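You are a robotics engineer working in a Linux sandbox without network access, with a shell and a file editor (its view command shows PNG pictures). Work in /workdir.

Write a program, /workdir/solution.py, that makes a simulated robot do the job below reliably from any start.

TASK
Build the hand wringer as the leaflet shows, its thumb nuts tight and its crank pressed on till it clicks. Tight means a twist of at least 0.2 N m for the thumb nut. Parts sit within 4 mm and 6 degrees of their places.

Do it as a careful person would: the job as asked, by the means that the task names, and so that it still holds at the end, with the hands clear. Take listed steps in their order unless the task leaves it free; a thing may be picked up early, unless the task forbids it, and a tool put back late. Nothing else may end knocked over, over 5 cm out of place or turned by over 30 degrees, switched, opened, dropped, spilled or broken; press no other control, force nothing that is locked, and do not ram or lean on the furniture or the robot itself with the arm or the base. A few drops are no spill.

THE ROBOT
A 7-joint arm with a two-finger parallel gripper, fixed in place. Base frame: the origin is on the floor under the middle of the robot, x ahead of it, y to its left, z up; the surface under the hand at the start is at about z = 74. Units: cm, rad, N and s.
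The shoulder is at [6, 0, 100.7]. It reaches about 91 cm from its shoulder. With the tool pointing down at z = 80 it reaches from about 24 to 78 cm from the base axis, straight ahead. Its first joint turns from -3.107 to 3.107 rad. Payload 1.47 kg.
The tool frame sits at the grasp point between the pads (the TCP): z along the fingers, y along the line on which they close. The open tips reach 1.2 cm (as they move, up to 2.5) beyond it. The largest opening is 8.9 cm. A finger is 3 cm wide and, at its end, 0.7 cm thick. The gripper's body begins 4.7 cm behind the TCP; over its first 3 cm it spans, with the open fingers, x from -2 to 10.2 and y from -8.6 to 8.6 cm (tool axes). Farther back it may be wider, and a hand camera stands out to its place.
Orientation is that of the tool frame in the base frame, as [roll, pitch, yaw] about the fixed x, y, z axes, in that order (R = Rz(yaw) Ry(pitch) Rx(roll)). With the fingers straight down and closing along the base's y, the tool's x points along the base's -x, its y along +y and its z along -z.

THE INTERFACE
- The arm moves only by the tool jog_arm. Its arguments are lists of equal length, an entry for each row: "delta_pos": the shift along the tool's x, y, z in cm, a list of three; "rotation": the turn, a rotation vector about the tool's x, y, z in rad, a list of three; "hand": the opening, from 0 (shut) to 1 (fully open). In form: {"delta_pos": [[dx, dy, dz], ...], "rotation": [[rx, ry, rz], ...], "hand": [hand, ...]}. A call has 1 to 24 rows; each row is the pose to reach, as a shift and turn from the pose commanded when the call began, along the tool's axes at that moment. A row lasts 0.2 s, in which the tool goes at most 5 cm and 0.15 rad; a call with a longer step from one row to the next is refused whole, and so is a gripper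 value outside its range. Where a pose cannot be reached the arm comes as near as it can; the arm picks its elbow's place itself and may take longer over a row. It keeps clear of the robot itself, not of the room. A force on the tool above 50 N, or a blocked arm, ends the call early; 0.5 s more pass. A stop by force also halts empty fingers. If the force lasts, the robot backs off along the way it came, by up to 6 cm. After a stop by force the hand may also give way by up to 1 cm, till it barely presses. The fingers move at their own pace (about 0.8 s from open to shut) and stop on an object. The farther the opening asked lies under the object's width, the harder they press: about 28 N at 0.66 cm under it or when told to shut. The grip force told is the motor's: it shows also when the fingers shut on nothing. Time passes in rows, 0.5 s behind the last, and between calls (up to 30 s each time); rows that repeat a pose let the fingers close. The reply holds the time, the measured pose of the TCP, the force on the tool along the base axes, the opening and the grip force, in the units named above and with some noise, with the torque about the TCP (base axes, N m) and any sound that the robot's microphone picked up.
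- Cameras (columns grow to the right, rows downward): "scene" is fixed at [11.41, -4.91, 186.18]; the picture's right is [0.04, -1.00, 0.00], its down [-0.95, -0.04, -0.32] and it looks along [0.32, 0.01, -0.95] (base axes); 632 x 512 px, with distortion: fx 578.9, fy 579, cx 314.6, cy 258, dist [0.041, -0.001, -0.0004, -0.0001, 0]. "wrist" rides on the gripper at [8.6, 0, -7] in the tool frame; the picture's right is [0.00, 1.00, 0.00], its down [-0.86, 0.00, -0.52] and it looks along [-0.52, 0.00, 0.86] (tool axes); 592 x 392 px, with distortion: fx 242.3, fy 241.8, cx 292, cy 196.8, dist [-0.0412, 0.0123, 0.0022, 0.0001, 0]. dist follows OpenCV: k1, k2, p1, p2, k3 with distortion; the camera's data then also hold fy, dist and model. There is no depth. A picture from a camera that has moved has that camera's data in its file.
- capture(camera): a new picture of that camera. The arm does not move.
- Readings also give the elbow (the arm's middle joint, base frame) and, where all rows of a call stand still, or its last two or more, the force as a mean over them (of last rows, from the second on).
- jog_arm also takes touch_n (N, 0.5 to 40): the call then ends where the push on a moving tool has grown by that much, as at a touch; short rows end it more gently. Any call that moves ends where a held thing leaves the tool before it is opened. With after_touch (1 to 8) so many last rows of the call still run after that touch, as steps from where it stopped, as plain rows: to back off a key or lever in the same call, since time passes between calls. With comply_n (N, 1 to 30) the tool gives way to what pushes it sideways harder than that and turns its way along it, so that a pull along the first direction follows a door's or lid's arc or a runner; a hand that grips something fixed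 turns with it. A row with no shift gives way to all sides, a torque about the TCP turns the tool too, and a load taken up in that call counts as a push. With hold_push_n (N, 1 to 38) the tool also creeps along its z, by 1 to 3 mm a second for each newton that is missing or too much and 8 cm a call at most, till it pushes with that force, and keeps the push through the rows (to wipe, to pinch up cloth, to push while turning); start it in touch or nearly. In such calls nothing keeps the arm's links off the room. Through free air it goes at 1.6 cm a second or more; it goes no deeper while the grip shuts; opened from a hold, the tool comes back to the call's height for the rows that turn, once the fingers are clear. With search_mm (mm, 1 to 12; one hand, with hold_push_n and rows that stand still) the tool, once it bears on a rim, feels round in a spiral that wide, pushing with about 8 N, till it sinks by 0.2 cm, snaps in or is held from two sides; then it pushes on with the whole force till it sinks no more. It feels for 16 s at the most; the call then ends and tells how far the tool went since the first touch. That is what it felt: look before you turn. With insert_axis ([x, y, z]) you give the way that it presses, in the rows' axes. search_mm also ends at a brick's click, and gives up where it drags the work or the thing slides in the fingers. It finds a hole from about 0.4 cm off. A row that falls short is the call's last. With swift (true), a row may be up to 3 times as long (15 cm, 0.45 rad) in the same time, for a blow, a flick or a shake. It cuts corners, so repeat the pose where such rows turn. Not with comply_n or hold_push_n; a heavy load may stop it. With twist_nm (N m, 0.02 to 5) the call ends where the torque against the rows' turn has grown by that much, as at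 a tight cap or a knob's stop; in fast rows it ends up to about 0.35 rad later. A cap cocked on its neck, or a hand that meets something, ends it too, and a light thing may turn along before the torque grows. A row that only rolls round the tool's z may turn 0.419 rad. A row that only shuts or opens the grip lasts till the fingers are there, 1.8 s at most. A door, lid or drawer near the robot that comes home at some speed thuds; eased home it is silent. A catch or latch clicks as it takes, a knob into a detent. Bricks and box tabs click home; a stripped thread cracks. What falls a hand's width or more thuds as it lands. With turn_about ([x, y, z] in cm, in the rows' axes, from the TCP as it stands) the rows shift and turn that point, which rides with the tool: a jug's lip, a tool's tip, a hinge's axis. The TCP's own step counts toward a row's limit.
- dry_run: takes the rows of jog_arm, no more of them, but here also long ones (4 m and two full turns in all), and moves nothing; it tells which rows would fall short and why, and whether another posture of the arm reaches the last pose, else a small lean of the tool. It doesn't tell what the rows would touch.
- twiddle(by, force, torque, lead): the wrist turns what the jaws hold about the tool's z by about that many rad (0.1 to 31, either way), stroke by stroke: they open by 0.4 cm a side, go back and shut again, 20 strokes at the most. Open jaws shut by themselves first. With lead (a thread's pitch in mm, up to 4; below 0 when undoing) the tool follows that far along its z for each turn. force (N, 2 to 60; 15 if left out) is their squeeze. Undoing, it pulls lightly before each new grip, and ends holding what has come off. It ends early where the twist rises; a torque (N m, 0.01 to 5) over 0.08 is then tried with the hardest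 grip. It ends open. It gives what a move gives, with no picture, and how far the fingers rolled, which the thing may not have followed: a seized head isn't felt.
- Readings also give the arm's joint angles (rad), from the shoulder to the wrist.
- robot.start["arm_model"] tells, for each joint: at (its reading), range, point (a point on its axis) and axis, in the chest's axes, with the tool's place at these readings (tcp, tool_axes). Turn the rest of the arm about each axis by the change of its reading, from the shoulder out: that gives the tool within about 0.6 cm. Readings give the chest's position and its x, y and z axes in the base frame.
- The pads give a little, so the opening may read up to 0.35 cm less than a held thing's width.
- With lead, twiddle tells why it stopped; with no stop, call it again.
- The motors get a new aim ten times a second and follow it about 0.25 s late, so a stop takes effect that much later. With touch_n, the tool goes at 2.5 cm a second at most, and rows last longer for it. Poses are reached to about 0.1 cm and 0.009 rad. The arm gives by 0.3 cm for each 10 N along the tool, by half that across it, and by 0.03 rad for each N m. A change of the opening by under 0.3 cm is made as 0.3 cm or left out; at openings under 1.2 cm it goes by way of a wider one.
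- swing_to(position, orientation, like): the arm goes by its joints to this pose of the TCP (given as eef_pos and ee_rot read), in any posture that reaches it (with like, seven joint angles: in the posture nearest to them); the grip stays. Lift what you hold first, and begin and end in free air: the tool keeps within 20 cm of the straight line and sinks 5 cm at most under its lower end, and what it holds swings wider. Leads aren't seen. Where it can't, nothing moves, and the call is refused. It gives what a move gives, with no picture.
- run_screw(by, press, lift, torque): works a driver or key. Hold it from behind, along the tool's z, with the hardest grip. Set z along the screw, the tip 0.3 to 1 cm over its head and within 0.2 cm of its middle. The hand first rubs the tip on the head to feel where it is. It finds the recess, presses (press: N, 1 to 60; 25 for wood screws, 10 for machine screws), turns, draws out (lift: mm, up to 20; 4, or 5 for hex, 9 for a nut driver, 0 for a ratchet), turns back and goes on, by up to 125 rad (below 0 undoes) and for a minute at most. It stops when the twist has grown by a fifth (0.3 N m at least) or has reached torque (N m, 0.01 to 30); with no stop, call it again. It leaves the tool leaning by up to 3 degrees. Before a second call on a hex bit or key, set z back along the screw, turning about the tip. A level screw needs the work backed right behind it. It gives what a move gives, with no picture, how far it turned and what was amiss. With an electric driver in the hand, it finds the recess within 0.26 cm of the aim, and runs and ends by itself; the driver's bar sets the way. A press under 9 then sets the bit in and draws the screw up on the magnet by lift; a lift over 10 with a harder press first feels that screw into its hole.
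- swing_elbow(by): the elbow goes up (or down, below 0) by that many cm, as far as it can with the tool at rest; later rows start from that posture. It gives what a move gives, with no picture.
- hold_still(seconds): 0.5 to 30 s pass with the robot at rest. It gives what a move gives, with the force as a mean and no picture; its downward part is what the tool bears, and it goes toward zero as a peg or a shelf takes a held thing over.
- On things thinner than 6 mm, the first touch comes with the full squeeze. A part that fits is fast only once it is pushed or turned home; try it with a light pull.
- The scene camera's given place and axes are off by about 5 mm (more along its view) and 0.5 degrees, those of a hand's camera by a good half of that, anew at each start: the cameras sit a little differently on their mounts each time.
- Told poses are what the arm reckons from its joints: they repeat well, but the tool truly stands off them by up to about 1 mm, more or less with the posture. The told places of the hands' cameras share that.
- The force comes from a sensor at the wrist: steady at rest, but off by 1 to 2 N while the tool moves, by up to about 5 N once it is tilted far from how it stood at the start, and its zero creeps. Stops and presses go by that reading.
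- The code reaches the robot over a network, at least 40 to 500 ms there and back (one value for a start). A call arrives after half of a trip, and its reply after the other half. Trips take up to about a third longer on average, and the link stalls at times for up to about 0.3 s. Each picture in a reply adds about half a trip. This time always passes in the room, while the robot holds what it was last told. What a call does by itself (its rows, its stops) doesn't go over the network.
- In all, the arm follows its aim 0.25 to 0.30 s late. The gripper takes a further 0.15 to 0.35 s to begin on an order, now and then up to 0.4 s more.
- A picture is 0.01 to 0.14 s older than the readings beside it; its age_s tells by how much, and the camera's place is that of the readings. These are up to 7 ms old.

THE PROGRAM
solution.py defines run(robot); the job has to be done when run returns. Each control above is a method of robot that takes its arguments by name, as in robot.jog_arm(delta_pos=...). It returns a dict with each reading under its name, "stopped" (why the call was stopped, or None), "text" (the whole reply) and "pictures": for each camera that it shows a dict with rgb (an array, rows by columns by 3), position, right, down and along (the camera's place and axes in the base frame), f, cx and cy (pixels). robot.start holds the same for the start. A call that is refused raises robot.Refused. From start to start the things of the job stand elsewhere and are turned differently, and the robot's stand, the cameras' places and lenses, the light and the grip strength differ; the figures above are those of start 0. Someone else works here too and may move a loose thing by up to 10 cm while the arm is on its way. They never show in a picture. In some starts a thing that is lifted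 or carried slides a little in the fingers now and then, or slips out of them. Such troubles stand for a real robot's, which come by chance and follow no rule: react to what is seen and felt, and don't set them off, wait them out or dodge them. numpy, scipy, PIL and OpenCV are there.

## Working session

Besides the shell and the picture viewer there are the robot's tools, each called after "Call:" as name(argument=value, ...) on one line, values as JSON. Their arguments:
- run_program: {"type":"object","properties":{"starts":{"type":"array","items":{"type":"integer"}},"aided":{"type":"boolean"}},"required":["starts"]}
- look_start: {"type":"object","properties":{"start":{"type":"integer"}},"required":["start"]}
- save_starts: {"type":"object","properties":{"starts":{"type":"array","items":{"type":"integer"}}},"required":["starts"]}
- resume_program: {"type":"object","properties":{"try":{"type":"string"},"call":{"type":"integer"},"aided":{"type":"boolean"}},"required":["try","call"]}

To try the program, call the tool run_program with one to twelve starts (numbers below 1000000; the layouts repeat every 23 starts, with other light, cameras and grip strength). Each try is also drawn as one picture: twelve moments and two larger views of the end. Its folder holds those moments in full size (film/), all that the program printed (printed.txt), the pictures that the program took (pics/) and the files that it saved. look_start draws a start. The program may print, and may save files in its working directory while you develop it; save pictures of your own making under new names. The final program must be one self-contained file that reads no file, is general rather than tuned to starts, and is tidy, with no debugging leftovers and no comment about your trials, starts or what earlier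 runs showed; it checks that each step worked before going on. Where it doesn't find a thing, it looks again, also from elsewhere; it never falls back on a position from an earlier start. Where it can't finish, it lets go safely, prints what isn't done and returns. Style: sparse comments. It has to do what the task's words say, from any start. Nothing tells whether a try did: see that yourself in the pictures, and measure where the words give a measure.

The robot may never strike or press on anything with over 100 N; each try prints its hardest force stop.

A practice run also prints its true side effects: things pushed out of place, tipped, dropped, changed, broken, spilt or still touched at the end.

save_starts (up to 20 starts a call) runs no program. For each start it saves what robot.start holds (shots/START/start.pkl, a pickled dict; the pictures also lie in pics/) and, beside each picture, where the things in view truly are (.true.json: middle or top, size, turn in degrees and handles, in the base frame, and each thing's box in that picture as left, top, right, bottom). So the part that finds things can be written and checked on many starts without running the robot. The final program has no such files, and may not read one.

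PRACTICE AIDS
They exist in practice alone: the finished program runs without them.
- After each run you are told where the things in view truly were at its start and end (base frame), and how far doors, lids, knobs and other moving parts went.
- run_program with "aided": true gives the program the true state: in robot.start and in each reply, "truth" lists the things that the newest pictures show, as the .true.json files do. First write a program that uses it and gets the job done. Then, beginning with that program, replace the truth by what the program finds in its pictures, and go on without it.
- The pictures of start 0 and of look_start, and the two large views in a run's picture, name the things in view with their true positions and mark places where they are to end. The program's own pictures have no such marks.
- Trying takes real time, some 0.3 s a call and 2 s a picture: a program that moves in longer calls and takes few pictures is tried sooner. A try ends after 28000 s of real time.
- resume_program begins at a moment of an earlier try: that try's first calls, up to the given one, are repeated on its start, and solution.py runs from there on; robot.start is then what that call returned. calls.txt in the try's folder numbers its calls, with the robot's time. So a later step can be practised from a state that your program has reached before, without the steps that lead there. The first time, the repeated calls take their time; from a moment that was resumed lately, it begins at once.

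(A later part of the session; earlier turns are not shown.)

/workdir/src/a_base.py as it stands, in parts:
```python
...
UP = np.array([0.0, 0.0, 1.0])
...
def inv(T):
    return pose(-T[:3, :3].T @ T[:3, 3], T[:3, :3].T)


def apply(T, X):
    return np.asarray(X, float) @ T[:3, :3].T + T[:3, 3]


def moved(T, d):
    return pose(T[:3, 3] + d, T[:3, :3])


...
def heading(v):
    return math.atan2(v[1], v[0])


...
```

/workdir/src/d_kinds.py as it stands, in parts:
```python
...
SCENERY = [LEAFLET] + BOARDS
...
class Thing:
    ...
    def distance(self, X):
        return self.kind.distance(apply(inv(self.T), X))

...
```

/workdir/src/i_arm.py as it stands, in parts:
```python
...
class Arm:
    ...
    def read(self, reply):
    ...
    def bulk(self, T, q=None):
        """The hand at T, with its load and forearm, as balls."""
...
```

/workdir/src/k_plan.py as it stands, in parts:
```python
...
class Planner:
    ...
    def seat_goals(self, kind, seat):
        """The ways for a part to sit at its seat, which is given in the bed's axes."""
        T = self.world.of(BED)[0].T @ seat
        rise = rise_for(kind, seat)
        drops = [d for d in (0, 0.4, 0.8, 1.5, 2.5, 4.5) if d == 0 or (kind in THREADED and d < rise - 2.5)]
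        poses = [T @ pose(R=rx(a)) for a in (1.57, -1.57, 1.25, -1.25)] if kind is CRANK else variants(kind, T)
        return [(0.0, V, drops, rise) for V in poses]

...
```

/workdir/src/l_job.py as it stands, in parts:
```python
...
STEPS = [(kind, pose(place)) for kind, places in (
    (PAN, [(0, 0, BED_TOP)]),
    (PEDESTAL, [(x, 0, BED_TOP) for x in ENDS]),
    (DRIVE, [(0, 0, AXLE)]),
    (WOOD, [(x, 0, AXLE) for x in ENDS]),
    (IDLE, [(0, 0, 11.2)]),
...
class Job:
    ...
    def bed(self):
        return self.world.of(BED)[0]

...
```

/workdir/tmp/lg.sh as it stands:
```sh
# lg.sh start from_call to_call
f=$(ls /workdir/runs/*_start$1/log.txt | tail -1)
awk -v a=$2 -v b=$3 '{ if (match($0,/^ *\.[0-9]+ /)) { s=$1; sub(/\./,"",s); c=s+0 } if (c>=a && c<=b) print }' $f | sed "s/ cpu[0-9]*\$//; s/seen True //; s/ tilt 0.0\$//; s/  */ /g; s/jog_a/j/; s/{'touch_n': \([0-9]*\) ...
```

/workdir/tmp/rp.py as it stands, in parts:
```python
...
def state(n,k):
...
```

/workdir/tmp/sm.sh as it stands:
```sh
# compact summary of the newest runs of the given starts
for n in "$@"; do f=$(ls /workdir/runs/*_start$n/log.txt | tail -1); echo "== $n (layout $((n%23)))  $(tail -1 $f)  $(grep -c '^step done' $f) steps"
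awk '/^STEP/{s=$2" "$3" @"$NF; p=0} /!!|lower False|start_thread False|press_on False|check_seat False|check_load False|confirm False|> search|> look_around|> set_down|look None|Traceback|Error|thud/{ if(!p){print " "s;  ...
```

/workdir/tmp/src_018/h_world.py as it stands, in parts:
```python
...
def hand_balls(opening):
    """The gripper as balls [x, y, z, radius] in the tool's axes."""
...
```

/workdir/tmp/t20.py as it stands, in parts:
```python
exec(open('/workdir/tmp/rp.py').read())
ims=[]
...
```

```bash
cd /workdir; for n in 254 262 268; do echo == $n; f=runs/021_start$n/log.txt; l=$(grep -n 'STEP crank' $f | head -1 | cut -d: -f1); tail -n +$l $f | sed "s/ cpu[0-9]*\$//; s/seen True //; s/  */ /g" | cut -c1-200 | head -48; done
```

```text
== 254
STEP crank [15.1 0. 7.1] call 527
 .528 jog_a 3 [0. 0. 0.] t1688 [33.21, 27.41, 99.25] F [0.22, 0.3, -0.1] [-0.05, 0.03, -0.01] w 8.84 
 look at crank [68.95 33.05 76.17] yaw -45.5 tilt 90.0 s0.48 
 .529 swing t1691 [68.69, 32.36, 88.22] F [0.5, 0.2, 0.1] [-0.02, 0.09, 0.01] w 8.84 
 snap #137
 .531 swing t1693 [68.23, 33.23, 88.08] F [0.2, 0.5, 0.0] [-0.07, 0.02, 0.0] w 8.84 
 snap #138
 look crank [68.94 33.05 76.24] yaw -45.7 tilt 90.0 s0.45 
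 plan 1.4+1.1 w6.7/8.1/8.1 l-0/18 p[ 2.2 -0.7 -2.3] drop 0.0
 > pick
 .533 jog_a 3 [0. 0. 0.] t1696 [68.23, 33.2, 88.12] F [0.25, 0.42, 0.06] [-0.06, 0.05, -0.01] w 8.18 
 .534 swing t1700 [68.2, 33.82, 82.5] F [0.1, 0.7, 0.2] [-0.11, 0.02, 0.0] w 8.18 
 snap #139
 confirm True s0.48 d[0.01 0.04 0.08] a[ 0.59 -0.7 0.36] 
 .536 jog_a 5 [0.02 0. 4.32] {'touch_n': 5} t1702 [68.17, 33.77, 78.2] F [0.1, 0.2, 0.2] [-0.03, 0.02, 0.0] w 8.18 
 .537 jog_a 4 [ 0. -0.01 0.6 ] {'touch_n': 5} t1704 [68.16, 33.77, 77.6] F [0.2, 0.2, 0.1] [-0.03, 0.05, 0.0] w 8.18 
 .538 jog_a 3 [0. 0. 0.] t1705 [68.16, 33.77, 77.64] F [0.23, 0.19, 0.3] [-0.02, 0.03, 0.0] w 6.81 
 snap #140
 memorise d[ 0.07 0.01 -0.06] a[-0.07 0.1 -0.12] 
 .540 jog_a 4 [-0.01 0.08 -5. ] t1707 [68.2, 33.8, 82.55] F [0.2, 0.0, -0.7] [-0.01, 0.06, 0.01] w 6.81 
 > mount
 .541 jog_a 4 [ 0.82 -2.7 -11.29] t1708 [65.53, 32.39, 93.82] F [0.5, 0.0, -0.4] [0.0, 0.09, 0.0] w 6.81 
 .542 swing t1711 [42.4, 23.28, 93.83] F [0.2, 0.6, -0.7] [-0.09, 0.04, 0.02] w 6.81 
 .543 jog_a 5 [ 0.02 3.71 11.41] t1712 [42.82, 24.44, 84.2] F [-10.7, 3.2, 43.9] [3.04, 1.06, 0.67] w 6.81 
 .544 jog_a 1 [-0.95 -0.35 2.47] t1713 [42.81, 24.49, 84.16] F [-0.8, 0.3, 2.0] [0.13, 0.04, 0.05] w 6.81 row 1: the force on the tool passed its limit at 63 N (the readings are from after the stop); 
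 !! mount Trouble the way was blocked: stopped in row 1: the force on the tool passed its limit at 63 N (the readings are from after the stop); the commanded pose is now the measured one
 > recover
 > lay_aside
 > set_down
 .545 jog_a 4 [ 0.89 -2.36 -8.68] t1715 [42.74, 24.42, 93.13] F [0.0, 0.4, -0.9] [-0.06, 0.02, 0.02] w 6.81 
 .546 swing t1718 [56.35, 11.58, 93.23] F [0.4, 0.3, -0.6] [-0.04, 0.06, 0.0] w 6.81 
 .547 jog_a 5 [-0. 0.01 12. ] t1719 [56.27, 11.64, 81.18] F [0.3, 0.3, -0.4] [-0.04, 0.05, 0.01] w 6.81 
 snap #141
 check_load True s0.47 d[-0.01 -0. -0.01] a[-0.2 -0.39 -0.11] 
 .549 jog_a 1 [ 0.01 0.01 -0. ] t1720 [56.35, 11.56, 81.19] F [0.2, 0.3, -0.5] [-0.04, 0.04, 0.01] w 6.81 
 .550 jog_a 7 [-0.02 0.01 3. ] {'touch_n': 4} t1722 [56.36, 11.61, 78.2] F [0.2, 0.5, -0.6] [-0.07, 0.02, 0.01] w 6.81 
 .551 jog_a 5 [-0.01 0. 0.7 ] {'touch_n': 4} t1724 [56.35, 11.62, 77.61] F [-0.7, 0.1, 1.8] [-0.05, 0.03, -0.02] w 6.81 
 .552 jog_a 3 [0. 0. 0.] t1725 [56.35, 11.63, 77.52] F [0.19, 0.29, 0.6] [-0.05, 0.07, 0.0] w 8.25 
 .553 jog_a 3 [ 0.04 -0.03 -6. ] t1726 [56.3, 11.62, 83.49] F [0.3, 0.0, -0.3] [-0.02, 0.05, 0.0] w 8.25 
 .554 jog_a 3 [0. 0. 0.] t1728 [56.31, 11.63, 83.51] F [0.3, 0.22, -0.08] [-0.06, 0.07, 0.0] w 8.84 
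 look at crank [55.41 11.4 76.34] yaw -167.0 tilt 90.1 s0.47 
 .555 jog_a 6 [-1.45 0.45 -4.81] t1730 [54.95, 10.86, 88.3] F [0.3, -0.1, -0.1] [-0.01, 0.07, -0.01] w 8.84 
 snap #142
 .557 swing t1732 [54.77, 11.72, 88.33] F [0.3, 0.4, 0.2] [-0.08, 0.05, -0.01] w 8.84 
 snap #143
 look crank [55.4 11.39 76.35] yaw -166.1 tilt 90.1 s0.53 
 plan 1.0+1.1 w6.7/8.1/8.1 l-0/18 p[ 2.2 -0.7 -2.3] drop 0.0
 > pick
== 262
STEP crank [15.1 0. 7.1] call 543
 .544 jog_a 3 [0. 0. 0.] t1685 [58.54, 4.86, 99.61] F [-1.6, 0.63, -0.45] [-0.09, -0.26, 0.0] w 8.87 
 look at crank [ 62.06 -20.15 76.09] yaw -89.8 tilt 90.1 s0.52 
 .545 swing t1688 [61.41, -20.32, 88.02] F [-1.6, 0.3, -0.3] [-0.02, -0.27, -0.02] w 8.87 
 snap #147
 .547 swing t1692 [61.73, -19.46, 88.04] F [-1.6, 0.0, -1.0] [0.0, -0.26, 0.01] w 8.87 
 snap #148
 look crank [ 62.06 -20.15 76.08] yaw -90.1 tilt 90.1 s0.49 
 plan 1.4+1.5 w6.7/8.1/8.1 l0/-19 p[ 2.2 -0.7 -2.3] drop 0.0
 > pick
 .549 jog_a 3 [0. 0. 0.] t1695 [61.72, -19.44, 88.03] F [-1.58, 0.15, -1.0] [-0.02, -0.26, 0.01] w 8.07 
 .550 swing t1699 [62.08, -19.06, 85.28] F [-1.7, 0.6, -0.3] [-0.08, -0.27, 0.0] w 8.07 
 .551 jog_a 2 [ 0. -0. 3.] t1700 [62.02, -19.04, 82.24] F [-1.8, 0.7, -0.7] [-0.1, -0.28, 0.0] w 8.07 
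 snap #149
 confirm True s0.47 d[-0.02 0.01 -0.02] a[ 0.08 -0.67 -0.11] 
 .553 jog_a 5 [ 0.01 -0.04 4.42] {'touch_n': 5} t1703 [61.99, -19.06, 77.86] F [-1.7, 0.6, -0.5] [-0.08, -0.27, -0.01] w 8.07 
 .554 jog_a 4 [-0. -0.01 0.6 ] {'touch_n': 5} t1705 [61.97, -19.07, 77.33] F [-1.7, 0.5, -0.4] [-0.06, -0.28, 0.0] w 8.07 
 .555 jog_a 3 [0. 0. 0.] t1706 [62.0, -19.08, 77.37] F [-1.94, 0.6, 0.65] [-0.06, -0.32, 0.01] w 6.8 
 snap #150
 memorise d[ 0. 0. -0.02] a[ 0.05 -0.02 -0.05] 
 .557 jog_a 4 [ 0. 0.07 -5. ] t1708 [61.97, -19.12, 82.35] F [-1.7, 0.6, -1.1] [-0.09, -0.26, -0.01] w 6.8 
 > mount
 .558 jog_a 4 [ 0.01 0.15 -11.27] t1710 [61.95, -19.08, 93.62] F [-1.6, 0.6, -1.5] [-0.08, -0.26, 0.0] w 6.8 
 .559 swing t1712 [68.35, 7.25, 93.6] F [-1.4, 0.8, -2.3] [-0.13, -0.19, 0.09] w 6.8 
 .560 jog_a 5 [-0.01 3.8 11.38] t1714 [68.31, 7.66, 83.16] F [-1.5, 2.2, -2.5] [-0.26, -0.15, -0.07] w 6.8 row 5: the force on the tool passed its limit at 71 N (the readings are from after the stop);
 !! mount Trouble the way was blocked: stopped in row 5: the force on the tool passed its limit at 71 N (the readings are from after the stop); the commanded pose is now the measured one
 > recover
 > lay_aside
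 > set_down
 .561 jog_a 4 [ 0.19 -3.18 -9.61] t1716 [68.26, 7.6, 93.31] F [-1.2, 0.6, -2.2] [-0.13, -0.14, 0.08] w 6.8 
 .562 swing t1720 [37.49, -29.54, 93.3] F [-1.6, 0.5, -1.0] [-0.06, -0.26, 0.0] w 6.8 
 .563 jog_a 5 [ 0. -0.01 12. ] t1722 [37.53, -29.54, 81.27] F [-1.5, 0.5, -0.8] [-0.06, -0.25, 0.0] w 6.8 
 snap #151
 check_load True s0.31 d[-0.01 -0. 0.01] a[ 0.03 -0.1 0.05] 
 .565 jog_a 1 [ 0.01 0. -0.01] t1723 [37.53, -29.55, 81.3] F [-1.7, 0.5, -0.9] [-0.06, -0.28, 0.0] w 6.8 
 .566 jog_a 7 [-0. -0. 3.] {'touch_n': 4} t1726 [37.51, -29.49, 78.24] F [-1.6, 0.5, -0.8] [-0.06, -0.25, -0.01] w 6.8 
 .567 jog_a 8 [-0. -0. 1.1] {'touch_n': 4} t1728 [37.56, -29.53, 77.66] F [-2.1, 0.9, 0.2] [-0.05, -0.32, 0.01] w 6.8 row 7: TOUCH; the commanded pose now lies on the row's line, as far along as the t
 .568 jog_a 3 [0. 0. 0.] t1729 [37.56, -29.53, 77.66] F [-1.75, 0.5, -0.21] [-0.05, -0.28, 0.0] w 8.25 
 .569 jog_a 3 [ 0.01 0.01 -6. ] t1731 [37.53, -29.54, 83.67] F [-1.6, 0.6, -0.2] [-0.08, -0.25, -0.01] w 8.25 
 .570 jog_a 3 [0. 0. 0.] t1732 [37.54, -29.56, 83.66] F [-1.61, 0.6, -0.18] [-0.08, -0.25, 0.0] w 8.84 
 look at crank [ 36.77 -28.81 76.36] yaw 136.9 tilt 90.0 s0.31 
 .571 jog_a 6 [-1.62 0.45 -4.66] t1735 [36.02, -28.71, 88.34] F [-1.9, 0.2, -0.3] [0.0, -0.29, -0.01] w 8.84 
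 snap #152
 .573 swing t1738 [36.72, -28.02, 88.33] F [-1.7, 0.1, -0.7] [-0.01, -0.26, 0.02] w 8.84 
 snap #153
 look crank [ 36.96 -28.57 76.26] yaw 135.6 tilt 90.0 s0.48 
 plan 1.0+1.5 w6.7/8.1/8.1 l0/-19 p[ 2.2 -0.7 -2.3] drop 0.0
 > pick
== 268
STEP crank [15.1 0. 7.1] call 494
 .495 jog_a 3 [0. 0. 0.] t1704 [59.0, -3.24, 99.43] F [-0.06, -0.22, 0.04] [0.02, -0.05, 0.03] w 8.88 
 look at crank [ 62.13 -30.24 76.12] yaw -90.0 tilt 90.0 s0.50 
 .496 swing t1707 [61.39, -30.38, 88.09] F [0.2, -0.1, 0.3] [0.01, 0.01, 0.03] w 8.88 
 snap #132
 .498 swing t1710 [61.91, -29.6, 88.14] F [0.0, 0.2, 0.1] [-0.03, -0.03, 0.02] w 8.88 
 snap #133
 look crank [ 62.15 -30.26 76.12] yaw -90.0 tilt 90.0 s0.45 
 plan 1.4+1.7 w6.7/8.1/8.1 l0/18 p[ 2.2 -0.7 -2.3] drop 0.0
 > pick
 .500 jog_a 3 [0. 0. 0.] t1713 [61.91, -29.59, 88.15] F [-0.02, 0.08, 0.13] [0.0, -0.02, 0.01] w 8.07 
 .501 swing t1717 [62.18, -29.27, 82.41] F [0.2, -0.2, 0.1] [0.04, 0.0, 0.03] w 8.07 
 snap #134
 confirm True s0.42 d[-0.02 0.01 -0.03] a[ 0.42 -0.58 -0.17] 
 .503 jog_a 5 [-0. -0.03 4.43] {'touch_n': 5} t1720 [62.17, -29.18, 78.02] F [-0.2, 0.1, 0.1] [-0.02, -0.07, 0.03] w 8.07 
 .504 jog_a 4 [-0. -0.01 0.6 ] {'touch_n': 5} t1721 [62.14, -29.2, 77.42] F [0.1, -0.2, -0.2] [0.03, -0.01, 0.03] w 8.07 
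 .505 jog_a 3 [0. 0. 0.] t1723 [62.16, -29.21, 77.46] F [-0.27, -0.02, 0.94] [0.03, 0.03, 0.03] w 6.8 
 snap #135
 memorise d[ 0.03 -0.01 0.01] a[-0.07 -0.32 0.26] 
 .507 jog_a 4 [ 0.04 0.05 -5. ] t1725 [62.11, -29.21, 82.4] F [0.4, -0.7, -0.6] [0.1, 0.04, 0.02] w 6.8 
 > mount
 .508 jog_a 5 [ 0.1 0.16 -14.33] t1727 [62.07, -29.24, 96.63] F [-0.1, 0.1, -1.1] [-0.01, -0.03, 0.02] w 6.8 
 .509 swing t1729 [67.5, 2.3, 96.83] F [-0.3, -0.1, -0.8] [0.01, -0.07, 0.02] w 6.8 
 .510 jog_a 6 [-0.1 4.71 14.24] t1731 [67.16, 2.49, 84.75] F [-5.2, -1.1, 2.3] [0.09, -0.12, 0.15] w 6.8 row 6: the force on the tool passed its limit at 56 N (the readings are from after the stop); t
 !! mount Trouble the way was blocked: stopped in row 6: the force on the tool passed its limit at 56 N (the readings are from after the stop); the commanded pose is now the measured one
 > recover
 > lay_aside
 > set_down
 .511 jog_a 4 [ 0.62 -3.33 -10.97] t1733 [67.19, 2.48, 96.05] F [-0.2, -1.2, -1.9] [0.12, -0.05, 0.02] w 6.8 
 .512 swing t1737 [37.51, -39.92, 96.27] F [0.3, 0.0, -0.9] [0.0, 0.02, 0.03] w 6.8 
 .513 jog_a 6 [-0.11 0.02 15. ] t1739 [37.5, -39.89, 81.29] F [0.1, -0.4, -0.5] [0.05, -0.03, 0.03] w 6.8 
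 snap #136
 check_load True s0.55 d[-0.02 -0. -0.02] a[-0.15 -0.93 -0.09] 
 .515 jog_a 1 [-0. 0.01 0. ] t1740 [37.53, -39.93, 81.31] F [0.3, -0.3, -0.7] [0.04, 0.0, 0.03] w 6.8 
 .516 jog_a 7 [-0.07 0.01 3. ] {'touch_n': 4} t1742 [37.52, -39.94, 78.31] F [0.2, -0.3, -0.8] [0.04, -0.01, 0.04] w 6.8 
 .517 jog_a 8 [-0.03 0. 1.1 ] {'touch_n': 4} t1745 [37.54, -39.96, 77.51] F [0.0, 0.5, 0.3] [-0.08, 0.01, 0.01] w 6.8 row 8: TOUCH; the commanded pose now lies on the row's line, as far along as the t
 .518 jog_a 3 [0. 0. 0.] t1746 [37.54, -39.97, 77.51] F [0.13, 0.21, 0.14] [-0.04, 0.0, 0.02] w 8.15 
 .519 jog_a 3 [ 0.14 -0.02 -6. ] t1748 [37.52, -39.85, 83.51] F [-0.1, 0.0, -0.5] [-0.01, -0.04, 0.04] w 8.15 
 .520 jog_a 3 [0. 0. 0.] t1749 [37.49, -39.93, 83.46] F [0.09, -0.19, -0.2] [0.03, -0.02, 0.02] w 8.88 
 look at crank [ 36.91 -39.16 76.14] yaw 128.4 tilt 89.9 s0.55 
 .521 jog_a 6 [-1.38 0.45 -4.62] t1751 [36.19, -39.0, 88.07] F [0.6, -0.6, -0.3] [0.07, 0.06, 0.03] w 8.88 
 snap #137
 .523 swing t1754 [37.0, -38.49, 88.14] F [0.3, -0.3, -0.4] [0.02, 0.02, 0.02] w 8.88 
 snap #138
 look crank [ 36.93 -39.14 76.15] yaw 127.6 tilt 89.9 s0.47 
 plan 1.0+1.7 w6.7/8.1/8.1 l0/18 p[ 2.2 -0.7 -2.3] drop 0.0
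 > pick
 .525 jog_a 3 [0. 0. 0.] t1757 [36.99, -38.48, 88.14] F [0.28, -0.17, -0.34] [0.01, 0.01, 0.02] w 8.07 
```

```bash
cd /workdir; export OMP_NUM_THREADS=1 OPENBLAS_NUM_THREADS=1; cat > tmp/t30.py <<'E'
exec(open('/workdir/tmp/rp.py').read())
np.set_printoptions(precision=2,suppress=True)
for n,k,stop in ((254,140,[42.82, 24.44, 84.2]),(262,150,[68.31, 7.66, 83.16]),(268,135,[67.16, 2.49, 84.75])):
    j=state(n,k); a=j.arm; bed=j.bed
    kind,seat=STEPS[-1]
    put=j.planner.put(a.load,a.grasp,a.width,j.planner.seat_goals(kind,seat))
    T=put.goal@a.grasp
    O=moved(T,bed.T[:3,0]*2.5)
    print(n,'bed',bed.T[:3,3],np.degrees(heading(bed.T[:3,0])),'tool in bed',(inv(bed.T)@O).round(2), 'stop in bed',apply(inv(bed.T),stop))
    for h in (0,1,2,3,4,6):
        P=moved(O,h*UP)
        B=a.bulk(P)
        r=[(round(float((t.distance(B[:,:3])-B[:,3]).min()),2),t.kind.name,int((t.distance(B[:,:3])-B[:,3]).argmin())) for t in j.world.things if t is not a.load]
        print(h,sorted(r)[:3],len(hand_balls(round(a.width,1))))
    print('F in bed',bed.T[:3,:3].T@np.array([-10.7,3.2,43.9]),bed.T[:3,:3].T@np.array([3.04,1.06,.67]))
    for t in j.world.things:
        if t.kind in SCENERY: print(t.kind.name,apply(inv(bed.T),t.middle))
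E
python3 tmp/t30.py; ls runs/021_start254 runs/021_start254/film
```

```text
254 bed [29.79 38.8  74.18] -57.9733913493246 tool in bed [[-1.    0.   -0.   19.8 ]
 [ 0.    0.95 -0.32  2.57]
 [ 0.   -0.32 -0.95  7.64]
 [ 0.    0.    0.    1.  ]] stop in bed [19.1   3.51  9.96]
0 [(-1.6, 'bridge', 242), (-0.82, 'spring', 242), (-0.62, 'thumb nut', 242)] 262
1 [(-1.56, 'bridge', 242), (-1.31, 'thumb nut', 242), (-0.5, 'bed', 242)] 262
2 [(-1.37, 'thumb nut', 242), (-0.71, 'bridge', 242), (-0.46, 'bed', 242)] 262
3 [(-1.09, 'thumb nut', 242), (0.02, 'bed', 242), (0.27, 'bridge', 242)] 262
4 [(-0.21, 'thumb nut', 242), (0.8, 'bed', 242), (1.23, 'bridge', 243)] 262
6 [(1.69, 'thumb nut', 243), (2.63, 'bed', 242), (3.09, 'bridge', 243)] 262
F in bed [-8.32 -7.03 43.97] [0.71 3.14 0.64]
leaflet [-11.29  36.65  12.51]
parts board [28.27 17.49  0.6 ]
roller board [-35.9    0.34   0.28]
262 bed [48.99 12.18 74.04] -21.90740843494137 tool in bed [[-1.    0.    0.   19.77]
 [-0.    0.95 -0.32  2.57]
 [-0.   -0.32 -0.95  7.62]
 [ 0.    0.    0.    1.  ]] stop in bed [19.59  2.99  9.16]
0 [(-1.6, 'bridge', 242), (-0.81, 'spring', 242), (-0.58, 'thumb nut', 242)] 262
1 [(-1.6, 'bridge', 242), (-1.28, 'thumb nut', 242), (-0.49, 'bed', 242)] 262
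2 [(-1.37, 'thumb nut', 242), (-0.76, 'bridge', 242), (-0.47, 'bed', 242)] 262
3 [(-1.13, 'thumb nut', 242), (-0.02, 'bed', 242), (0.22, 'bridge', 242)] 262
4 [(-0.25, 'thumb nut', 242), (0.75, 'bed', 242), (1.16, 'leaflet', 519)] 262
6 [(1.63, 'thumb nut', 243), (2.16, 'leaflet', 519), (2.58, 'bed', 242)] 262
F in bed [-11.19  -1.12  43.88] [2.42 2.12 0.68]
leaflet [25.54 11.8  13.  ]
parts board [ 11.72 -29.81   0.84]
roller board [-12.53  30.78   0.36]
268 bed [47.62 -0.45 73.96] 0.3310019215584522 tool in bed [[-1.   -0.   -0.   19.79]
 [ 0.    0.95 -0.32  2.58]
 [ 0.   -0.32 -0.95  7.68]
 [ 0.    0.    0.    1.  ]] stop in bed [19.58  2.85 10.74]
0 [(-1.59, 'bridge', 242), (-0.8, 'spring', 242), (-0.63, 'thumb nut', 242)] 262
1 [(-1.54, 'bridge', 242), (-1.31, 'thumb nut', 242), (-0.49, 'bed', 242)] 262
2 [(-1.37, 'thumb nut', 242), (-0.68, 'bridge', 242), (-0.45, 'bed', 242)] 262
3 [(-1.07, 'thumb nut', 242), (-0.19, 'leaflet', 456), (0.04, 'bed', 242)] 262
4 [(-0.18, 'thumb nut', 242), (0.26, 'leaflet', 455), (0.83, 'bed', 242)] 262
6 [(1.26, 'leaflet', 455), (1.72, 'thumb nut', 243), (2.66, 'bed', 242)] 262
F in bed [-10.59   3.38  43.91] [3.05 1.04 0.66]
leaflet [26.96  2.07 12.9 ]
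parts board [  1.04 -29.61   0.98]
roller board [-0.99 37.2   0.33]
runs/021_start254:
calls.txt
data.pkl
film
film.png
log.txt
pics
printed.txt
solution.py

runs/021_start254/film:
00_0s.png
01_58s.png
02_98s.png
03_170s.png
04_243s.png
05_379s.png
06_558s.png
07_818s.png
08_997s.png
09_1336s.png
10_1630s.png
11_1994s.png
```

```bash
cd /workdir; bash tmp/sm.sh 257 260 264 255 258 | cut -c1-150
```

```text
== 257 (layout 4)  END real 3792 cpu 236  15 steps
 pressure block @208
    lower False left [0.05 0.03 3.65]
    lower False left [ 0.05 -0.01 3.97]
    lower False left [0.12 0.03 3.6 ]
    lower False left [ 0.02 -0.05 4. ]
    lower False left [0.02 0.12 3.59]
    lower False left [ 0.14 -0.07 3.7 ]
    !! mount Trouble the pressure block does not go on
    > set_down
 bridge [ @408
    lower False left [0.01 0.07 1.73]
 thumb nut @505
    !! tighten Lost the thumb nut slipped out of the fingers
    > look_around thumb nut
    > search 
    start_thread False left [-0. 0.01 1.69]
    start_thread False left [-0.01 -0.01 1.7 ]
    start_thread False left [0.06 0.13 1.66]
    start_thread False left [-0.03 -0. 1.67]
    start_thread False left [-0.04 0.11 1.67]
    start_thread False left [0.06 0.04 1.68]
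    !! mount Trouble the thumb nut does not go on
    > set_down
    start_thread False left [-0.01 0. 1.59]
    start_thread False left [-0.03 0.07 1.56]
    start_thread False left [0.03 0.15 1.63]
    start_thread False left [-0.12 -0.04 1.53]
    start_thread False left [-0.15 0.04 1.58]
    start_thread False left [-0.01 -0.05 1.55]
    !! mount Trouble the thumb nut does not go on
    > set_down
    start_thread False left [0. 0. 1.63]
    start_thread False left [ 0.02 -0.04 1.67]
    start_thread False left [0.13 0.1 1.63]
    start_thread False left [ 0.02 -0.06 1.62]
    start_thread False left [0.01 0.05 1.63]
    start_thread False left [0.11 0.02 1.65]
    !! mount Trouble the thumb nut does not go on
    > set_down
    start_thread False left [-0.01 -0. 1.56]
    !! mount Lost the thumb nut slipped out of the fingers
    > look_around thumb nut
    > search 
    > set_down
    start_thread False left [0.02 0.05 1.62]
    start_thread False left [-0.07 0.07 1.62]
    start_thread False left [0.02 0.13 1.63]
    !! mount Trouble the thumb nut has slid in the fingers
    > set_down
    !! tighten Lost the thumb nut slipped out of the fingers
    > look_around thumb nut
    > search 
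== 260 (layout 7)  END real 1490 cpu 170  13 steps
 pedestal block @40
    !! mount NoWay a pose is out of reach
    > set_down
 pressure block @246
    lower False left [0.05 0.02 3.92]
    lower False left [-0.05 0.01 5.76]
    lower False left [-0.02 0.03 5.72]
    lower False left [-0.18 0.31 5.89]
    lower False left [-0.06 0.24 5.75]
    lower False left [0.18 0.82 5.8 ]
    !! mount Trouble the pressure block does not go on
    > set_down
    lower False left [ 0.01 -0.02 4.77]
 bridge [ @446
   !! step Trouble the bridge cannot be gripped
== 264 (layout 11)  END real 1549 cpu 233  12 steps
 pedestal block @77
    lower False left [ 0.01 0. 15.22]
    lower False left [-0.01 0.02 15.21]
    lower False left [ 0.02 0.07 15.21]
    lower False left [ 0.04 0.05 15.19]
    lower False left [ 0.23 0.71 15.36]
    lower False left [ 0.26 -0.3 15.28]
    !! mount Trouble the pedestal block does not go on
    > set_down
    lower False left [ 0.05 -0.03 15.36]
    lower False left [-0.02 0.06 15.38]
    lower False left [ 0.07 0.01 15.39]
    lower False left [ 0.04 0.03 15.38]
    lower False left [ 0.04 0.06 15.37]
    lower False left [ 0.12 0.11 15.37]
    !! mount Trouble the pedestal block does not go on
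    > set_down
 spring [11.5 @411
    .427 swing t778 [53.3, 6.86, 98.2] F [-0.6, 6.0, -0.5] [-0.6, -0.05, 0.03] w 0.0 thud the held thing left the tool; the commanded pose is n
    !! mount Lost the spring slipped out of the fingers
    > look_around spring
 spring [11.5 @494
    look None
   !! step Trouble the spring cannot be gripped
== 255 (layout 2)  END real 3240 cpu 151  19 steps
 wooden block @149
    lower False left [0. 0.05 8.81]
    lower False left [0.02 0.04 8.8 ]
 pressure block @209
    lower False left [-0.02 -0.02 5.65]
    lower False left [-0.05 -0.02 5.71]
 bridge [ @385
    lower False left [0.03 0.06 0.46]
    lower False left [-0.02 0.02 0.5 ]
    lower False left [0.05 0.01 1.66]
 crank [15.1 @541
    check_seat False seen True s0.16 d[-0.13 0.08 -0.1 ] a[ 0.01 -2.08 -0.86] 
== 258 (layout 5)  END real 3415 cpu 159  19 steps
 spring [-11.5 @246
    lower False left [0.01 0. 2.8 ]
 crank [15.1 @488
    > set_down
```

```bash
cd /workdir; bash tmp/lg.sh 257 208 262 200
```

```text
 .209 j 3 [0. 0. 0.] t382 [34.25 53.37 96.73] F [-0.12 0.19 -0.11] [-0.01 -0.02 -0.01] w 8.88 
 look at pressure block [71.3 19.64 75.76] yaw 24.9 tilt 0.0 s0.45 terr [ 0.2 0.24 -0.54] tilt 7.0
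 .210 swing t384 [70.89 18.99 87.71] F [0.2 0.1 -0.1] [-0.02 0.02 -0.01] w 8.88 
 snap #60
 .212 swing t387 [70.67 19.92 87.75] F [-0.1 0.3 -0.3] [-0.04 -0.02 -0.01] w 8.88 
 snap #61
 look pressure block [70.99 19.39 75.8 ] yaw 30.1 tilt 0.1 s0.52 terr [-0.11 -0.01 -0.5 ] tilt 7.0
 plan 0.6+0.5 w2.1/3.5/3.5 l12/12 p[0. 0. 2.3] drop 0.4
 > pick
 .214 j 3 [0. 0. 0.] t393 [70.64 19.93 87.72] F [-0.12 0.36 -0.25] [-0.05 -0.02 -0.01] w 3.52 
 .215 j 6 [0.6 0.65 3.99] t394 [71.27 18.98 83.83] F [0.1 0.3 -0.1] [-0.05 0.01 -0.01] w 3.52 
 snap #62
 confirm True s0.50 d[ 0.05 -0.01 0.12] a[ 0.38 0.79 -0.43] terr [-0.06 -0.01 -0.38] tilt 7.0
 .217 j 5 [ 0.96 -0.07 4.18] T5 t397 [71.41 18.92 79.58] F [0.1 0.2 -0.3] [-0.03 0.02 0.01] w 3.52 
 .218 j 4 [ 0.13 -0.01 0.59] T5 t398 [71.36 18.89 78.92] F [0.0 0.3 -0.1] [-0.04 -0.01 0.0] w 3.52 
 .219 j 3 [0. 0. 0.] t400 [71.36 18.89 78.93] F [-0.06 0.23 0.06] [0.01 0.02 0.0] w 2.2 
 snap #63
 memorise d[-0. -0.01 -0.02] a[-0.02 -0.03 -0.18] terr [ 0.08 0.04 -0.35] tilt 7.0
 .221 j 4 [-1.1 0.05 -4.88] t402 [71.37 18.94 83.88] F [0.0 0.2 -1.4] [-0.02 0.0 0.0] w 2.2 
 > mount
 .222 j 6 [ -3.99 3.06 -14.45] t404 [68.48 18.08 98.97] F [-0.1 0.2 -1.0] [-0.04 -0.03 0.0] w 2.2 
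 .223 swing t406 [44.44 37.47 101.77] F [-0.2 0.4 -1.3] [-0.06 -0.02 0.0] w 2.2 
 .224 swing t408 [18.68 36.25 98.9] F [-0.2 0.2 -0.9] [-0.02 -0.01 -0.02] w 2.2 
 .225 j 1 [0.45 0. 2.14] t409 [18.77 36.29 96.71] F [-0.1 0.4 -1.0] [-0.04 -0.01 0.0] w 2.2 
 snap #64
 check_load True s0.43 d[0.12 0. 0.52] a[0.07 1.35 0.11] terr [-0.02 0.02 -0.37] tilt 5.0
 track_bed True s0.64 d[-0.01 -0.01 -0.03] a[-0. 0. -0.09]
 .227 j 1 [-0.01 -0.02 -0.5 ] t410 [18.64 36.34 97.18] F [-0.2 0.4 -1.0] [-0.04 -0.02 -0.01] w 2.2 
 snap #65
 check_load True s0.43 d[-0.02 0. 0.01] a[ 0.09 -0.22 0. ] terr [ 0. 0.03 -0.33] tilt 7.0
 track_bed True s0.64 d[-0. 0.02 0.01] a[-0. 0. -0.04]
 > to [18.64 36.34 90.39]
 .229 j 3 [ 0.17 -0. 0.56] T9 t411 [18.65 36.34 96.59] F [-0.1 0.2 -1.0] [-0.02 0.0 -0.01] w 2.2 
 .230 j 11 [ 0.25 -0. 1.07] T9 t414 [18.64 36.34 95.51] F [-0.1 0.2 -1.1] [-0.02 -0.01 -0.01] w 2.2 
 .231 j 6 [ 0.93 -0.1 4.04] T9 t415 [18.69 36.38 94.08] F [0.1 0.1 0.4] [-0.03 0.01 -0.02] w 2.2 row 3: TOUCH; the commanded pose now lies on the rows line as far along as the tool got
 .232 j 1 [-0.06 0.1 -0.19] t416 [18.67 36.35 94.24] F [-0.2 0.4 -1.2] [-0.03 0.0 -0.01] w 2.2 
 .233 j 4 [ 0.65 -0.07 2.82] T9 t417 [18.69 36.37 94.04] F [0.2 0.1 -0.6] [0.0 0.06 0.03] w 2.2 row 2: TOUCH; the commanded pose now lies on the rows line as far along as the tool got
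 lower False left [0.05 0.03 3.65]
 .234 j 4 [-0.72 0.01 -3.11] t419 [18.71 36.38 97.26] F [0.1 0.3 -1.2] [-0.04 0.02 -0.01] w 2.2 
 .235 j 1 [ 0. -0.05 -0. ] t419 [18.72 36.4 97.26] F [0.1 0.2 -1.1] [-0.03 0.02 0.0] w 2.2 
 snap #66
 check_load True s0.45 d[ 0.01 -0. -0.01] a[0.05 0.32 0. ] terr [ 0.05 0. -0.37] tilt 6.0
 track_bed True s0.66 d[-0. 0.01 0. ] a[-0. 0. -0.03]
 > to [18.62 36.36 90.37]
 .237 j 4 [ 0.18 -0. 0.59] T9 t421 [18.65 36.38 96.64] F [-0.2 0.4 -0.9] [-0.04 -0.01 -0.01] w 2.2 
 .238 j 11 [ 0.25 -0. 1.07] T9 t424 [18.65 36.4 95.55] F [0.0 0.4 -1.0] [-0.06 0.01 -0.02] w 2.2 
 .239 j 6 [ 0.95 -0.11 4.04] T9 t425 [18.67 36.35 94.34] F [0.0 0.1 0.0] [-0.02 0.02 -0.01] w 2.2 row 3: TOUCH; the commanded pose now lies on the rows line as far along as the tool got
 lower False left [ 0.05 -0.01 3.97]
 .240 j 3 [-0.67 0.01 -2.81] t426 [18.58 36.34 97.25] F [-0.3 0.1 -1.2] [-0.01 -0.03 0.0] w 2.2 
 .241 j 1 [-0.01 0.04 0. ] t427 [18.7 36.36 97.21] F [-0.2 0.3 -1.3] [-0.04 -0.03 -0.01] w 2.2 
 snap #67
 check_load True s0.43 d[0.11 0. 0.44] a[0.04 0.91 0.03] terr [-0.04 0.06 -0.33] tilt 5.0
 track_bed True s0.64 d[-0.01 -0.01 0.01] a[0. 0. 0.02]
 > to [18.48 36.29 90.83]
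 .243 j 2 [ 0.1 -0.16 0.12] T9 t428 [18.57 36.32 97.07] F [-0.1 0.1 -1.2] [0.0 -0.01 0.0] w 2.2 
 .244 j 11 [ 0.27 -0. 1.07] T9 t431 [18.51 36.3 95.99] F [0.1 0.5 -1.0] [-0.03 0.01 -0.02] w 2.2 
 .245 j 6 [ 1.02 -0.11 4.02] T9 t433 [18.56 36.3 94.85] F [-0.3 0.2 -1.0] [-0.03 -0.04 0.0] w 2.2 row 3: TOUCH; the commanded pose now lies on the rows line as far along as the tool got
 .246 j 1 [-0.1 0.08 -0.18] t433 [18.55 36.3 95.07] F [-0.2 0.2 -1.0] [-0.03 -0.02 0.0] w 2.2 
 .247 j 5 [ 0.79 -0.08 3.12] T9 t435 [18.6 36.32 94.43] F [0.3 0.1 -0.5] [0.0 0.0 0.0] w 2.2 row 2: TOUCH; the commanded pose now lies on the rows line as far along as the tool got
 lower False left [0.12 0.03 3.6 ]
 .248 j 4 [-0.8 0.01 -3.15] t436 [18.56 36.32 97.73] F [-0.1 0.3 -1.1] [-0.04 -0.02 -0.01] w 2.2 
 .249 j 1 [ 0.04 0.09 -0.01] t437 [18.64 36.44 97.71] F [-0.2 0.3 -1.2] [-0.04 -0.02 -0.01] w 2.2 
 snap #68
 check_load True s0.43 d[ 0.01 -0. 0.01] a[0.02 0.59 0.02] terr [ 0.07 -0.03 -0.38] tilt 6.0
 track_bed True s0.66 d[ 0.02 -0.02 -0.01] a[-0. 0. -0.01]
 > to [18.64 36.48 90.82]
 .251 j 4 [0.17 0.11 0.58] T9 t438 [18.63 36.51 97.08] F [-0.1 0.1 -1.0] [0.0 0.0 0.0] w 2.2 
 .252 j 11 [ 0.28 -0. 1.06] T9 t441 [18.67 36.48 96.1] F [-2.1 -1.4 -0.1] [-0.09 0.13 0.06] w 2.2 
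 .253 j 6 [ 1.06 -0.11 4.01] T9 t443 [18.66 36.43 94.82] F [-0.3 0.3 -1.2] [-0.01 0.03 -0.02] w 2.2 row 3: TOUCH; the commanded pose now lies on the rows line as far along as the tool got
 lower False left [ 0.02 -0.05 4. ]
 .254 j 3 [-0.73 0.01 -2.76] t444 [18.66 36.49 97.61] F [-0.1 0.0 -1.2] [-0.01 -0.02 0.0] w 2.2 
 .255 j 1 [-0.01 -0.08 0. ] t445 [18.56 36.44 97.64] F [-0.2 0.5 -1.2] [-0.06 -0.02 -0.01] w 2.2 
 snap #69
 check_load True s0.44 d[ 0.02 -0.01 -0.03] a[ 0.07 0.01 -0.06] terr [ 0.06 0.05 -0.29] tilt 6.0
 track_bed True s0.67 d[-0.02 0.01 -0.01] a[0. 0. 0.01]
 > to [18.64 36.31 90.79]
 .257 j 4 [ 0.06 -0.02 0.64] T9 t446 [18.68 36.34 97.05] F [-0.1 0.5 -1.0] [-0.06 0.0 -0.01] w 2.2 
 .258 j 11 [ 0.28 -0. 1.06] T9 t449 [18.64 36.37 95.89] F [-0.7 0.9 -1.3] [-0.04 0.06 -0.02] w 2.2 
 .259 j 6 [ 1.06 -0.12 4.01] T9 t451 [18.67 36.37 94.28] F [0.1 1.2 -1.8] [0.1 0.12 -0.02] w 2.2 row 3: TOUCH; the commanded pose now lies on the rows line as far along as the tool got
 .260 j 1 [-0.03 0.1 -0.2 ] t451 [18.65 36.36 94.29] F [-0.3 2.0 -7.9] [0.25 0.19 -0.01] w 2.2 
 .261 j 4 [ 0.69 -0.07 2.61] T9 t452 [18.66 36.45 94.43] F [-0.3 -0.3 -0.3] [-0.03 0.06 -0.01] w 2.2 row 2: TOUCH; the commanded pose now lies on the rows line as far along as the tool got
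 .262 j 1 [ 0.01 0.05 -0.21] t453 [18.64 36.45 94.61] F [-0.4 0.3 -0.9] [-0.05 0.01 -0.01] w 2.2 
```

```bash
cd /workdir; cat src/e_view.py src/f_fit.py
```

```text
class View:
    """A picture with its camera. `mount` corrects the told place of the camera."""

    def __init__(self, picture, mount, shift):
        self.rgb = np.asarray(picture["rgb"], np.float32)
        u, _, vt = np.linalg.svd(np.array([picture["right"], picture["down"], picture["along"]], float).T)
        self.told = pose(np.asarray(picture["position"], float) - shift, u @ vt)
        self.tool = self.told @ inv(LENS)
        self.K = np.array([[picture["f"], 0, picture["cx"] - 0.5],
                           [0, picture.get("fy", picture["f"]), picture["cy"] - 0.5], [0, 0, 1.0]])
        self.dist = np.array(picture.get("dist", np.zeros(5)), float)
        self.mount = mount
        self.height, self.width = self.rgb.shape[:2]
        self.free = np.ones((self.height, self.width), bool)
        self.colours = None

    @property
    def T(self):
        return self.told @ self.mount

    @property
    def eye(self):
        return self.T[:3, 3]

    def hide_hand(self, opening):
        balls = hand_balls(round(opening, 1))
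        balls = balls[(balls[:, 0] < 1.6) & (balls[:, 2] > -6.5) & (np.abs(balls[:, 1]) > opening / 2 - 0.1)]
        Q = apply(inv(LENS @ self.mount), balls[:, :3])
        ahead = Q[:, 2] > 1.5
        Q, radii = Q[ahead], balls[ahead, 3]
        mask = np.ones(self.free.shape, np.uint8)
        for centre, radius in zip(self.pixels(Q), (radii + 0.15) * self.K[0, 0] / Q[:, 2] + 1):
            cv2.circle(mask, tuple(np.rint(centre).astype(int).tolist()), int(radius), 0, -1)
        self.free = cv2.morphologyEx(mask, cv2.MORPH_OPEN, np.ones((9, 9), np.uint8)) > 0
        self.free[int(0.9 * self.height):] = False

    def pixels(self, Q):
        z = np.maximum(Q[..., 2], 1e-3)
        x, y = np.clip(Q[..., 0] / z, -2, 2), np.clip(Q[..., 1] / z, -2, 2)
        k1, k2, p1, p2, k3 = self.dist
        r2 = x * x + y * y
        f = 1 + r2 * (k1 + r2 * (k2 + r2 * k3))
        u = x * f + 2 * p1 * x * y + p2 * (r2 + 2 * x * x)
        v = y * f + p1 * (r2 + 2 * y * y) + 2 * p2 * x * y
        return np.stack([u * self.K[0, 0] + self.K[0, 2], v * self.K[1, 1] + self.K[1, 2]], -1)

    def project(self, X):
        return self.pixels(apply(inv(self.T), X))

    def rays(self, uv):
        xy = cv2.undistortPoints(np.asarray(uv, float).reshape(-1, 1, 2), self.K, self.dist).reshape(-1, 2)
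        return np.c_[xy, np.ones(len(xy))] @ self.T[:3, :3].T

    def on_level(self, uv, z):
        d, eye = self.rays(uv), self.T[:3, 3]
        return eye + d * ((z - eye[2]) / np.minimum(d[:, 2:], -1e-3))

    def inside(self, uv, border=4):
        ok = ((uv[..., 0] >= border) & (uv[..., 0] < self.width - border)
              & (uv[..., 1] >= border) & (uv[..., 1] < self.height - border))
        return ok & self.at(self.free, uv)

    def grid(self, step, lo=(0, 0), hi=(1e4, 1e4)):
        """The free pixels of a window, at every `step`."""
        lo, hi = np.maximum(lo, 0), np.minimum(hi, (self.width, self.height))
        uv = np.stack(np.meshgrid(*(np.arange(a, b, step) for a, b in zip(lo, hi))), -1).reshape(-1, 2)
        return uv[self.inside(uv)]

    def at(self, image, uv):
        return image[np.clip(np.rint(uv[..., 1]), 0, self.height - 1).astype(int),
                     np.clip(np.rint(uv[..., 0]), 0, self.width - 1).astype(int)]

    def crossings(self, uv, normal, reach):
        """Strength and exact offset of the edges met along each normal, at every half pixel within `reach`."""
        n = int(2 * reach) + 4
        s = np.arange(-n, n + 1) * 0.5
        along = normal[:, ::-1] * [1, -1]
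        profile = 0
        for t in (-1.0, 0.0, 1.0):
            m = ((uv + t * along)[:, None] + s[:, None] * normal[:, None]).astype(np.float32)
            profile = profile + cv2.remap(self.rgb, m, None, cv2.INTER_CUBIC, borderMode=cv2.BORDER_REPLICATE) / 3
        a, b = profile[:, 3:], profile[:, :-3]
        g = np.linalg.norm(a - b, axis=2) / np.sqrt((a + b).mean(2).clip(0) / 200 + 0.15)
        left, mid, right = g[:, :-2], g[:, 1:-1], g[:, 2:]
        fine = np.clip(0.25 * (right - left) / np.maximum(2 * mid - left - right, 1e-3), -0.25, 0.25)
        return mid * ((mid >= left) & (mid > right)), (s[3:] + s[:-3])[1:-1] / 2 + fine


def in_front(view, thing, others):
    """Those of the others that may hide some of the thing."""
    ray = thing.middle - view.eye
    found = []
    for other in others:
        d = other.middle - view.eye
        f = np.clip(d @ ray / (ray @ ray), 0, 1)
        if other is not thing and np.linalg.norm(d - f * ray) < other.kind.radius + thing.kind.radius:
            found.append(other)
    return found


def match(view, thing, others, reach):
    """Pairs the thing's visible edge points with edges in the picture."""
    points, tangents = thing.kind.edges(apply(inv(thing.T), view.eye))
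    X, tangents = apply(thing.T, points), tangents @ thing.T[:3, :3].T
    Q = apply(inv(view.T), X)
    keep = np.flatnonzero(view.inside(view.pixels(Q)) & (Q[:, 2] > 2))
    for other in [thing] + in_front(view, thing, others):
        if len(keep):
            keep = keep[other.entry(X[keep], view.eye - X[keep], -0.06 if other is thing else 0.0) > 1]
    if len(keep) < 6:
        return None
    X, Q = X[keep], Q[keep]
    uv = view.pixels(Q)
    normal = unit(view.project(X + 0.05 * tangents[keep]) - uv)[:, ::-1] * [1, -1]
    strengths, offsets = view.crossings(uv, normal, reach)
    best = np.arange(len(uv)), (strengths / (strengths + 25) * np.exp(-(offsets / reach) ** 2)).argmax(1)
    offset, strength = offsets[best], strengths[best]
    slope = np.c_[normal, -(normal * Q[:, :2]).sum(1) / Q[:, 2]] * (view.K[0, 0] / Q[:, 2:])
    weight = 4 * (strength / (strength + 25)) ** 2 / (1 + (offset / (0.35 * reach)) ** 2) ** 2
    world_slope = slope @ view.T[:3, :3].T
    return Match(np.c_[world_slope, np.cross(X - thing.middle, world_slope)], -np.c_[slope, np.cross(Q, slope)],
                 offset, strength, weight, strengths)


Match = collections.namedtuple("Match", "by_thing by_camera offset strength weight profile")


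def lattice(*spans):
    """All small motions [shift, turn] on a grid; each span is (direction, half its range, steps)."""
    steps = np.meshgrid(*(np.linspace(-half, half, n) for _, half, n in spans))
    return np.stack(steps, -1).reshape(-1, len(spans)) @ np.array([d for d, _, _ in spans])


def votes(profile, shifts, blur):
    """For each column of pixel shifts, how much edge the points then lie on."""
    support = ndimage.gaussian_filter1d(profile ** 2 / (profile ** 2 + 400), 2 * blur, axis=1, mode="constant")
    support[:, [0, -1]] = 0
    n = support.shape[1]
    return np.take_along_axis(support, (2 * shifts + n / 2).astype(np.int32).clip(0, n - 1), 1).sum(0)


def leap(thing, views, others, motions, reach, blur=1.0):
    """Moves the thing by that one of the motions which puts most of its edges on edges."""
    tally = np.zeros(len(motions))
    for view in views:
        m = match(view, thing, others, reach)
        if m:
            tally += votes(m.profile, m.by_thing.astype(np.float32) @ motions.T.astype(np.float32), blur)
    if tally.any():
        nudge(thing, motions[tally.argmax()])


def firmness(shift, tilt, height=None, spin=None):
    """How firmly a pose is kept, from the spreads that it may have."""
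    return np.diag(1 / np.array([shift, shift, height or shift, tilt, tilt, spin or tilt]) ** 2)


def slackness(tool, sideways, deeper, tilt):
    """How firmly a held part keeps its pose: it can only slide and turn between the pads."""
    axes = np.kron(np.eye(2), tool[:3, :3])
    return axes @ np.diag(1 / np.array([sideways, 0.02, deeper, 0.005, tilt, 0.005]) ** 2) @ axes.T


def anchor(thing, home, firm):
    """Normal equations that draw a thing towards the pose `home`."""
    error = np.r_[apply(home, thing.kind.middle) - thing.middle, rotvec(home[:3, :3] @ thing.T[:3, :3].T)]
    A = firm.copy()
    if thing.kind.axis is not None:
        A[3:, 3:] += 1e7 * np.outer(thing.T[:3, thing.kind.axis], thing.T[:3, thing.kind.axis])
    return A, firm @ error


def nudge(thing, x):
    middle, R = thing.middle + x[:3], turn(x[3:]) @ thing.T[:3, :3]
    thing.T = pose(middle - R @ thing.kind.middle, R)


def refine(thing, views, others, firm, reaches=(4, 3, 2, 1.5, 1.5)):
    home = thing.T
    for reach in reaches:
        A, b = anchor(thing, home, firm)
        for view in views:
            m = match(view, thing, others, reach)
            if m:
                A += m.by_thing.T @ (m.by_thing * m.weight[:, None])
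                b += m.by_thing.T @ (m.weight * m.offset)
        nudge(thing, np.linalg.solve(A, b))


def likeness(view, thing):
    """The thing's kind, with the edges that this picture shows on it in place of the drawn ones."""
    uv = view.grid(3)
    uv = uv[np.isfinite(thing.entry(view.eye, view.rays(uv), 0.2))]
    soft = cv2.GaussianBlur(view.rgb, (0, 0), 1.0)
    gx, gy = (view.at(cv2.Scharr(soft, cv2.CV_32F, *d), uv) for d in ((1, 0), (0, 1)))
    angle = 0.5 * np.arctan2(2 * (gx * gy).sum(1), (gx * gx - gy * gy).sum(1))
    normal = np.c_[np.cos(angle), np.sin(angle)]
    strengths, offsets = view.crossings(uv, normal, 1.5)
    best = np.arange(len(uv)), strengths.argmax(1)
    uv = uv + offsets[best][:, None] * normal
    rays = view.rays(uv)
    depth = thing.entry(view.eye, rays, 0.1)
    keep = np.isfinite(depth) & (strengths[best] > 12)
    kind = copy.copy(thing.kind)
    kind.points = apply(inv(thing.T), view.eye + rays[keep] * depth[keep, None])
    kind.tangents = unit(view.rays(uv + normal[:, ::-1] * [1, -1]) - rays)[keep] @ thing.T[:3, :3]
    kind.cones = []
    return kind


def place_camera(hand_view):
    """A first guess at the camera's place on the hand, from the fingers' outline."""
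    for half, reach in ((0.9, 28), (0.2, 7)):
        m = match(hand_view, Thing(FINGERS, hand_view.tool), [], reach)
        motions = lattice(*((d, half, 21) for d in np.eye(6)[:3]))
        step = motions[votes(m.profile * 0.3, m.by_camera @ motions.T, 0.7 + half).argmax()]
        hand_view.mount[:] = hand_view.mount @ pose(step[:3])


def calibrate(hand_view, things, views, others, reaches):
    """Fits the camera's place on the hand to the fingers' outline, together with the poses of level things."""
    mount, homes, fingers = hand_view.mount, [t.T for t in things], Thing(FINGERS, hand_view.tool)
    for reach in reaches:
        A, b = np.zeros((6 + 6 * len(things),) * 2), np.zeros(6 + 6 * len(things))
        A[:6, :6] = firmness(0.5, 0.004)
        b[:6] = -A[:6, :6] @ np.r_[mount[:3, 3], rotvec(mount[:3, :3])]
        m = match(hand_view, fingers, [], reach)
        A[:6, :6] += m.by_camera.T @ (m.by_camera * m.weight[:, None])
        b[:6] += m.by_camera.T @ (m.weight * m.offset)
        for i, (thing, home) in enumerate(zip(things, homes)):
            own = np.arange(6) + 6 + 6 * i
            both = np.r_[:6, own]
            A[np.ix_(own, own)], b[own] = anchor(thing, home, firmness(1.0, 1e-4, spin=0.1))
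            for view in views:
                m = match(view, thing, others, reach)
                if m:
                    J = np.c_[m.by_camera, m.by_thing]
                    A[np.ix_(both, both)] += 0.2 * J.T @ (J * m.weight[:, None])
                    b[both] += 0.2 * J.T @ (m.weight * m.offset)
        x = np.linalg.solve(A, b).reshape(-1, 6)
        mount[:] = mount @ pose(x[0, :3], turn(x[0, 3:]))
        for thing, step in zip(things, x[1:]):
            nudge(thing, step)


def overlap(view, thing, others):
    """Pixel sums: the thing's colour inside its outline, the outline's area, and its colour in a rim around."""
    Q = apply(inv(view.T) @ thing.T, thing.kind.hull)
    uv = view.pixels(Q[Q[:, 2] > 1])
    if len(uv) == 0:
        return np.zeros(4)
    lo, hi = uv.min(0) - 8, uv.max(0) + 8
    step = max(1.0, math.sqrt(np.prod(np.minimum(hi - lo, 500)) / 1200))
    uv = view.grid(step, lo, hi)
    if len(uv) == 0:
        return np.zeros(4)
    rays = view.rays(uv)
    near, inner = thing.entry(view.eye, rays, 0.4), thing.entry(view.eye, rays)
    depth, body = np.where(np.isfinite(inner), inner, near), np.isfinite(inner)
    rim = np.isfinite(near) & ~body
    for other in in_front(view, thing, others):
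        hit = other.entry(view.eye, rays, 0.05)
        body &= hit > depth - 0.2
        rim &= (hit > depth - 0.2) if set(other.kind.colours).isdisjoint(thing.kind.colours) else np.isinf(hit)
    colour = tint(view.at(view.colours, uv), thing.kind)
    return step ** 2 * np.array([colour[body].sum(), body.sum(), colour[rim].sum(), rim.sum()])


def hits_in(m):
    """How many of a match's points lie on an edge."""
    return (m.strength ** 2 / (m.strength ** 2 + 100) * np.exp(-(m.offset / 0.9) ** 2)).sum() if m else 0.0


def judge(thing, views, others):
    """Scores how well edges and colours bear the thing out; False if too little of it is in view."""
    hits, count, sums = 0.0, 0, np.zeros(4)
    for view in views:
        m = match(view, thing, others, 1.5)
        if m:
            hits += hits_in(m)
            count += len(m.offset)
            sums += overlap(view, thing, others)
    if count < 0.25 * len(thing.kind.points):
        return False
    inside, around = sums[0] / (sums[1] + 1), sums[2] / (sums[3] + 1)
    colour = math.sqrt(inside) * (1 if thing.kind.colours == ["pale"] else 1 - 0.7 * around)
    thing.score, thing.evidence = hits / count * colour, (hits - 0.2 * count) * thing.kind.step * colour
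    return True
```

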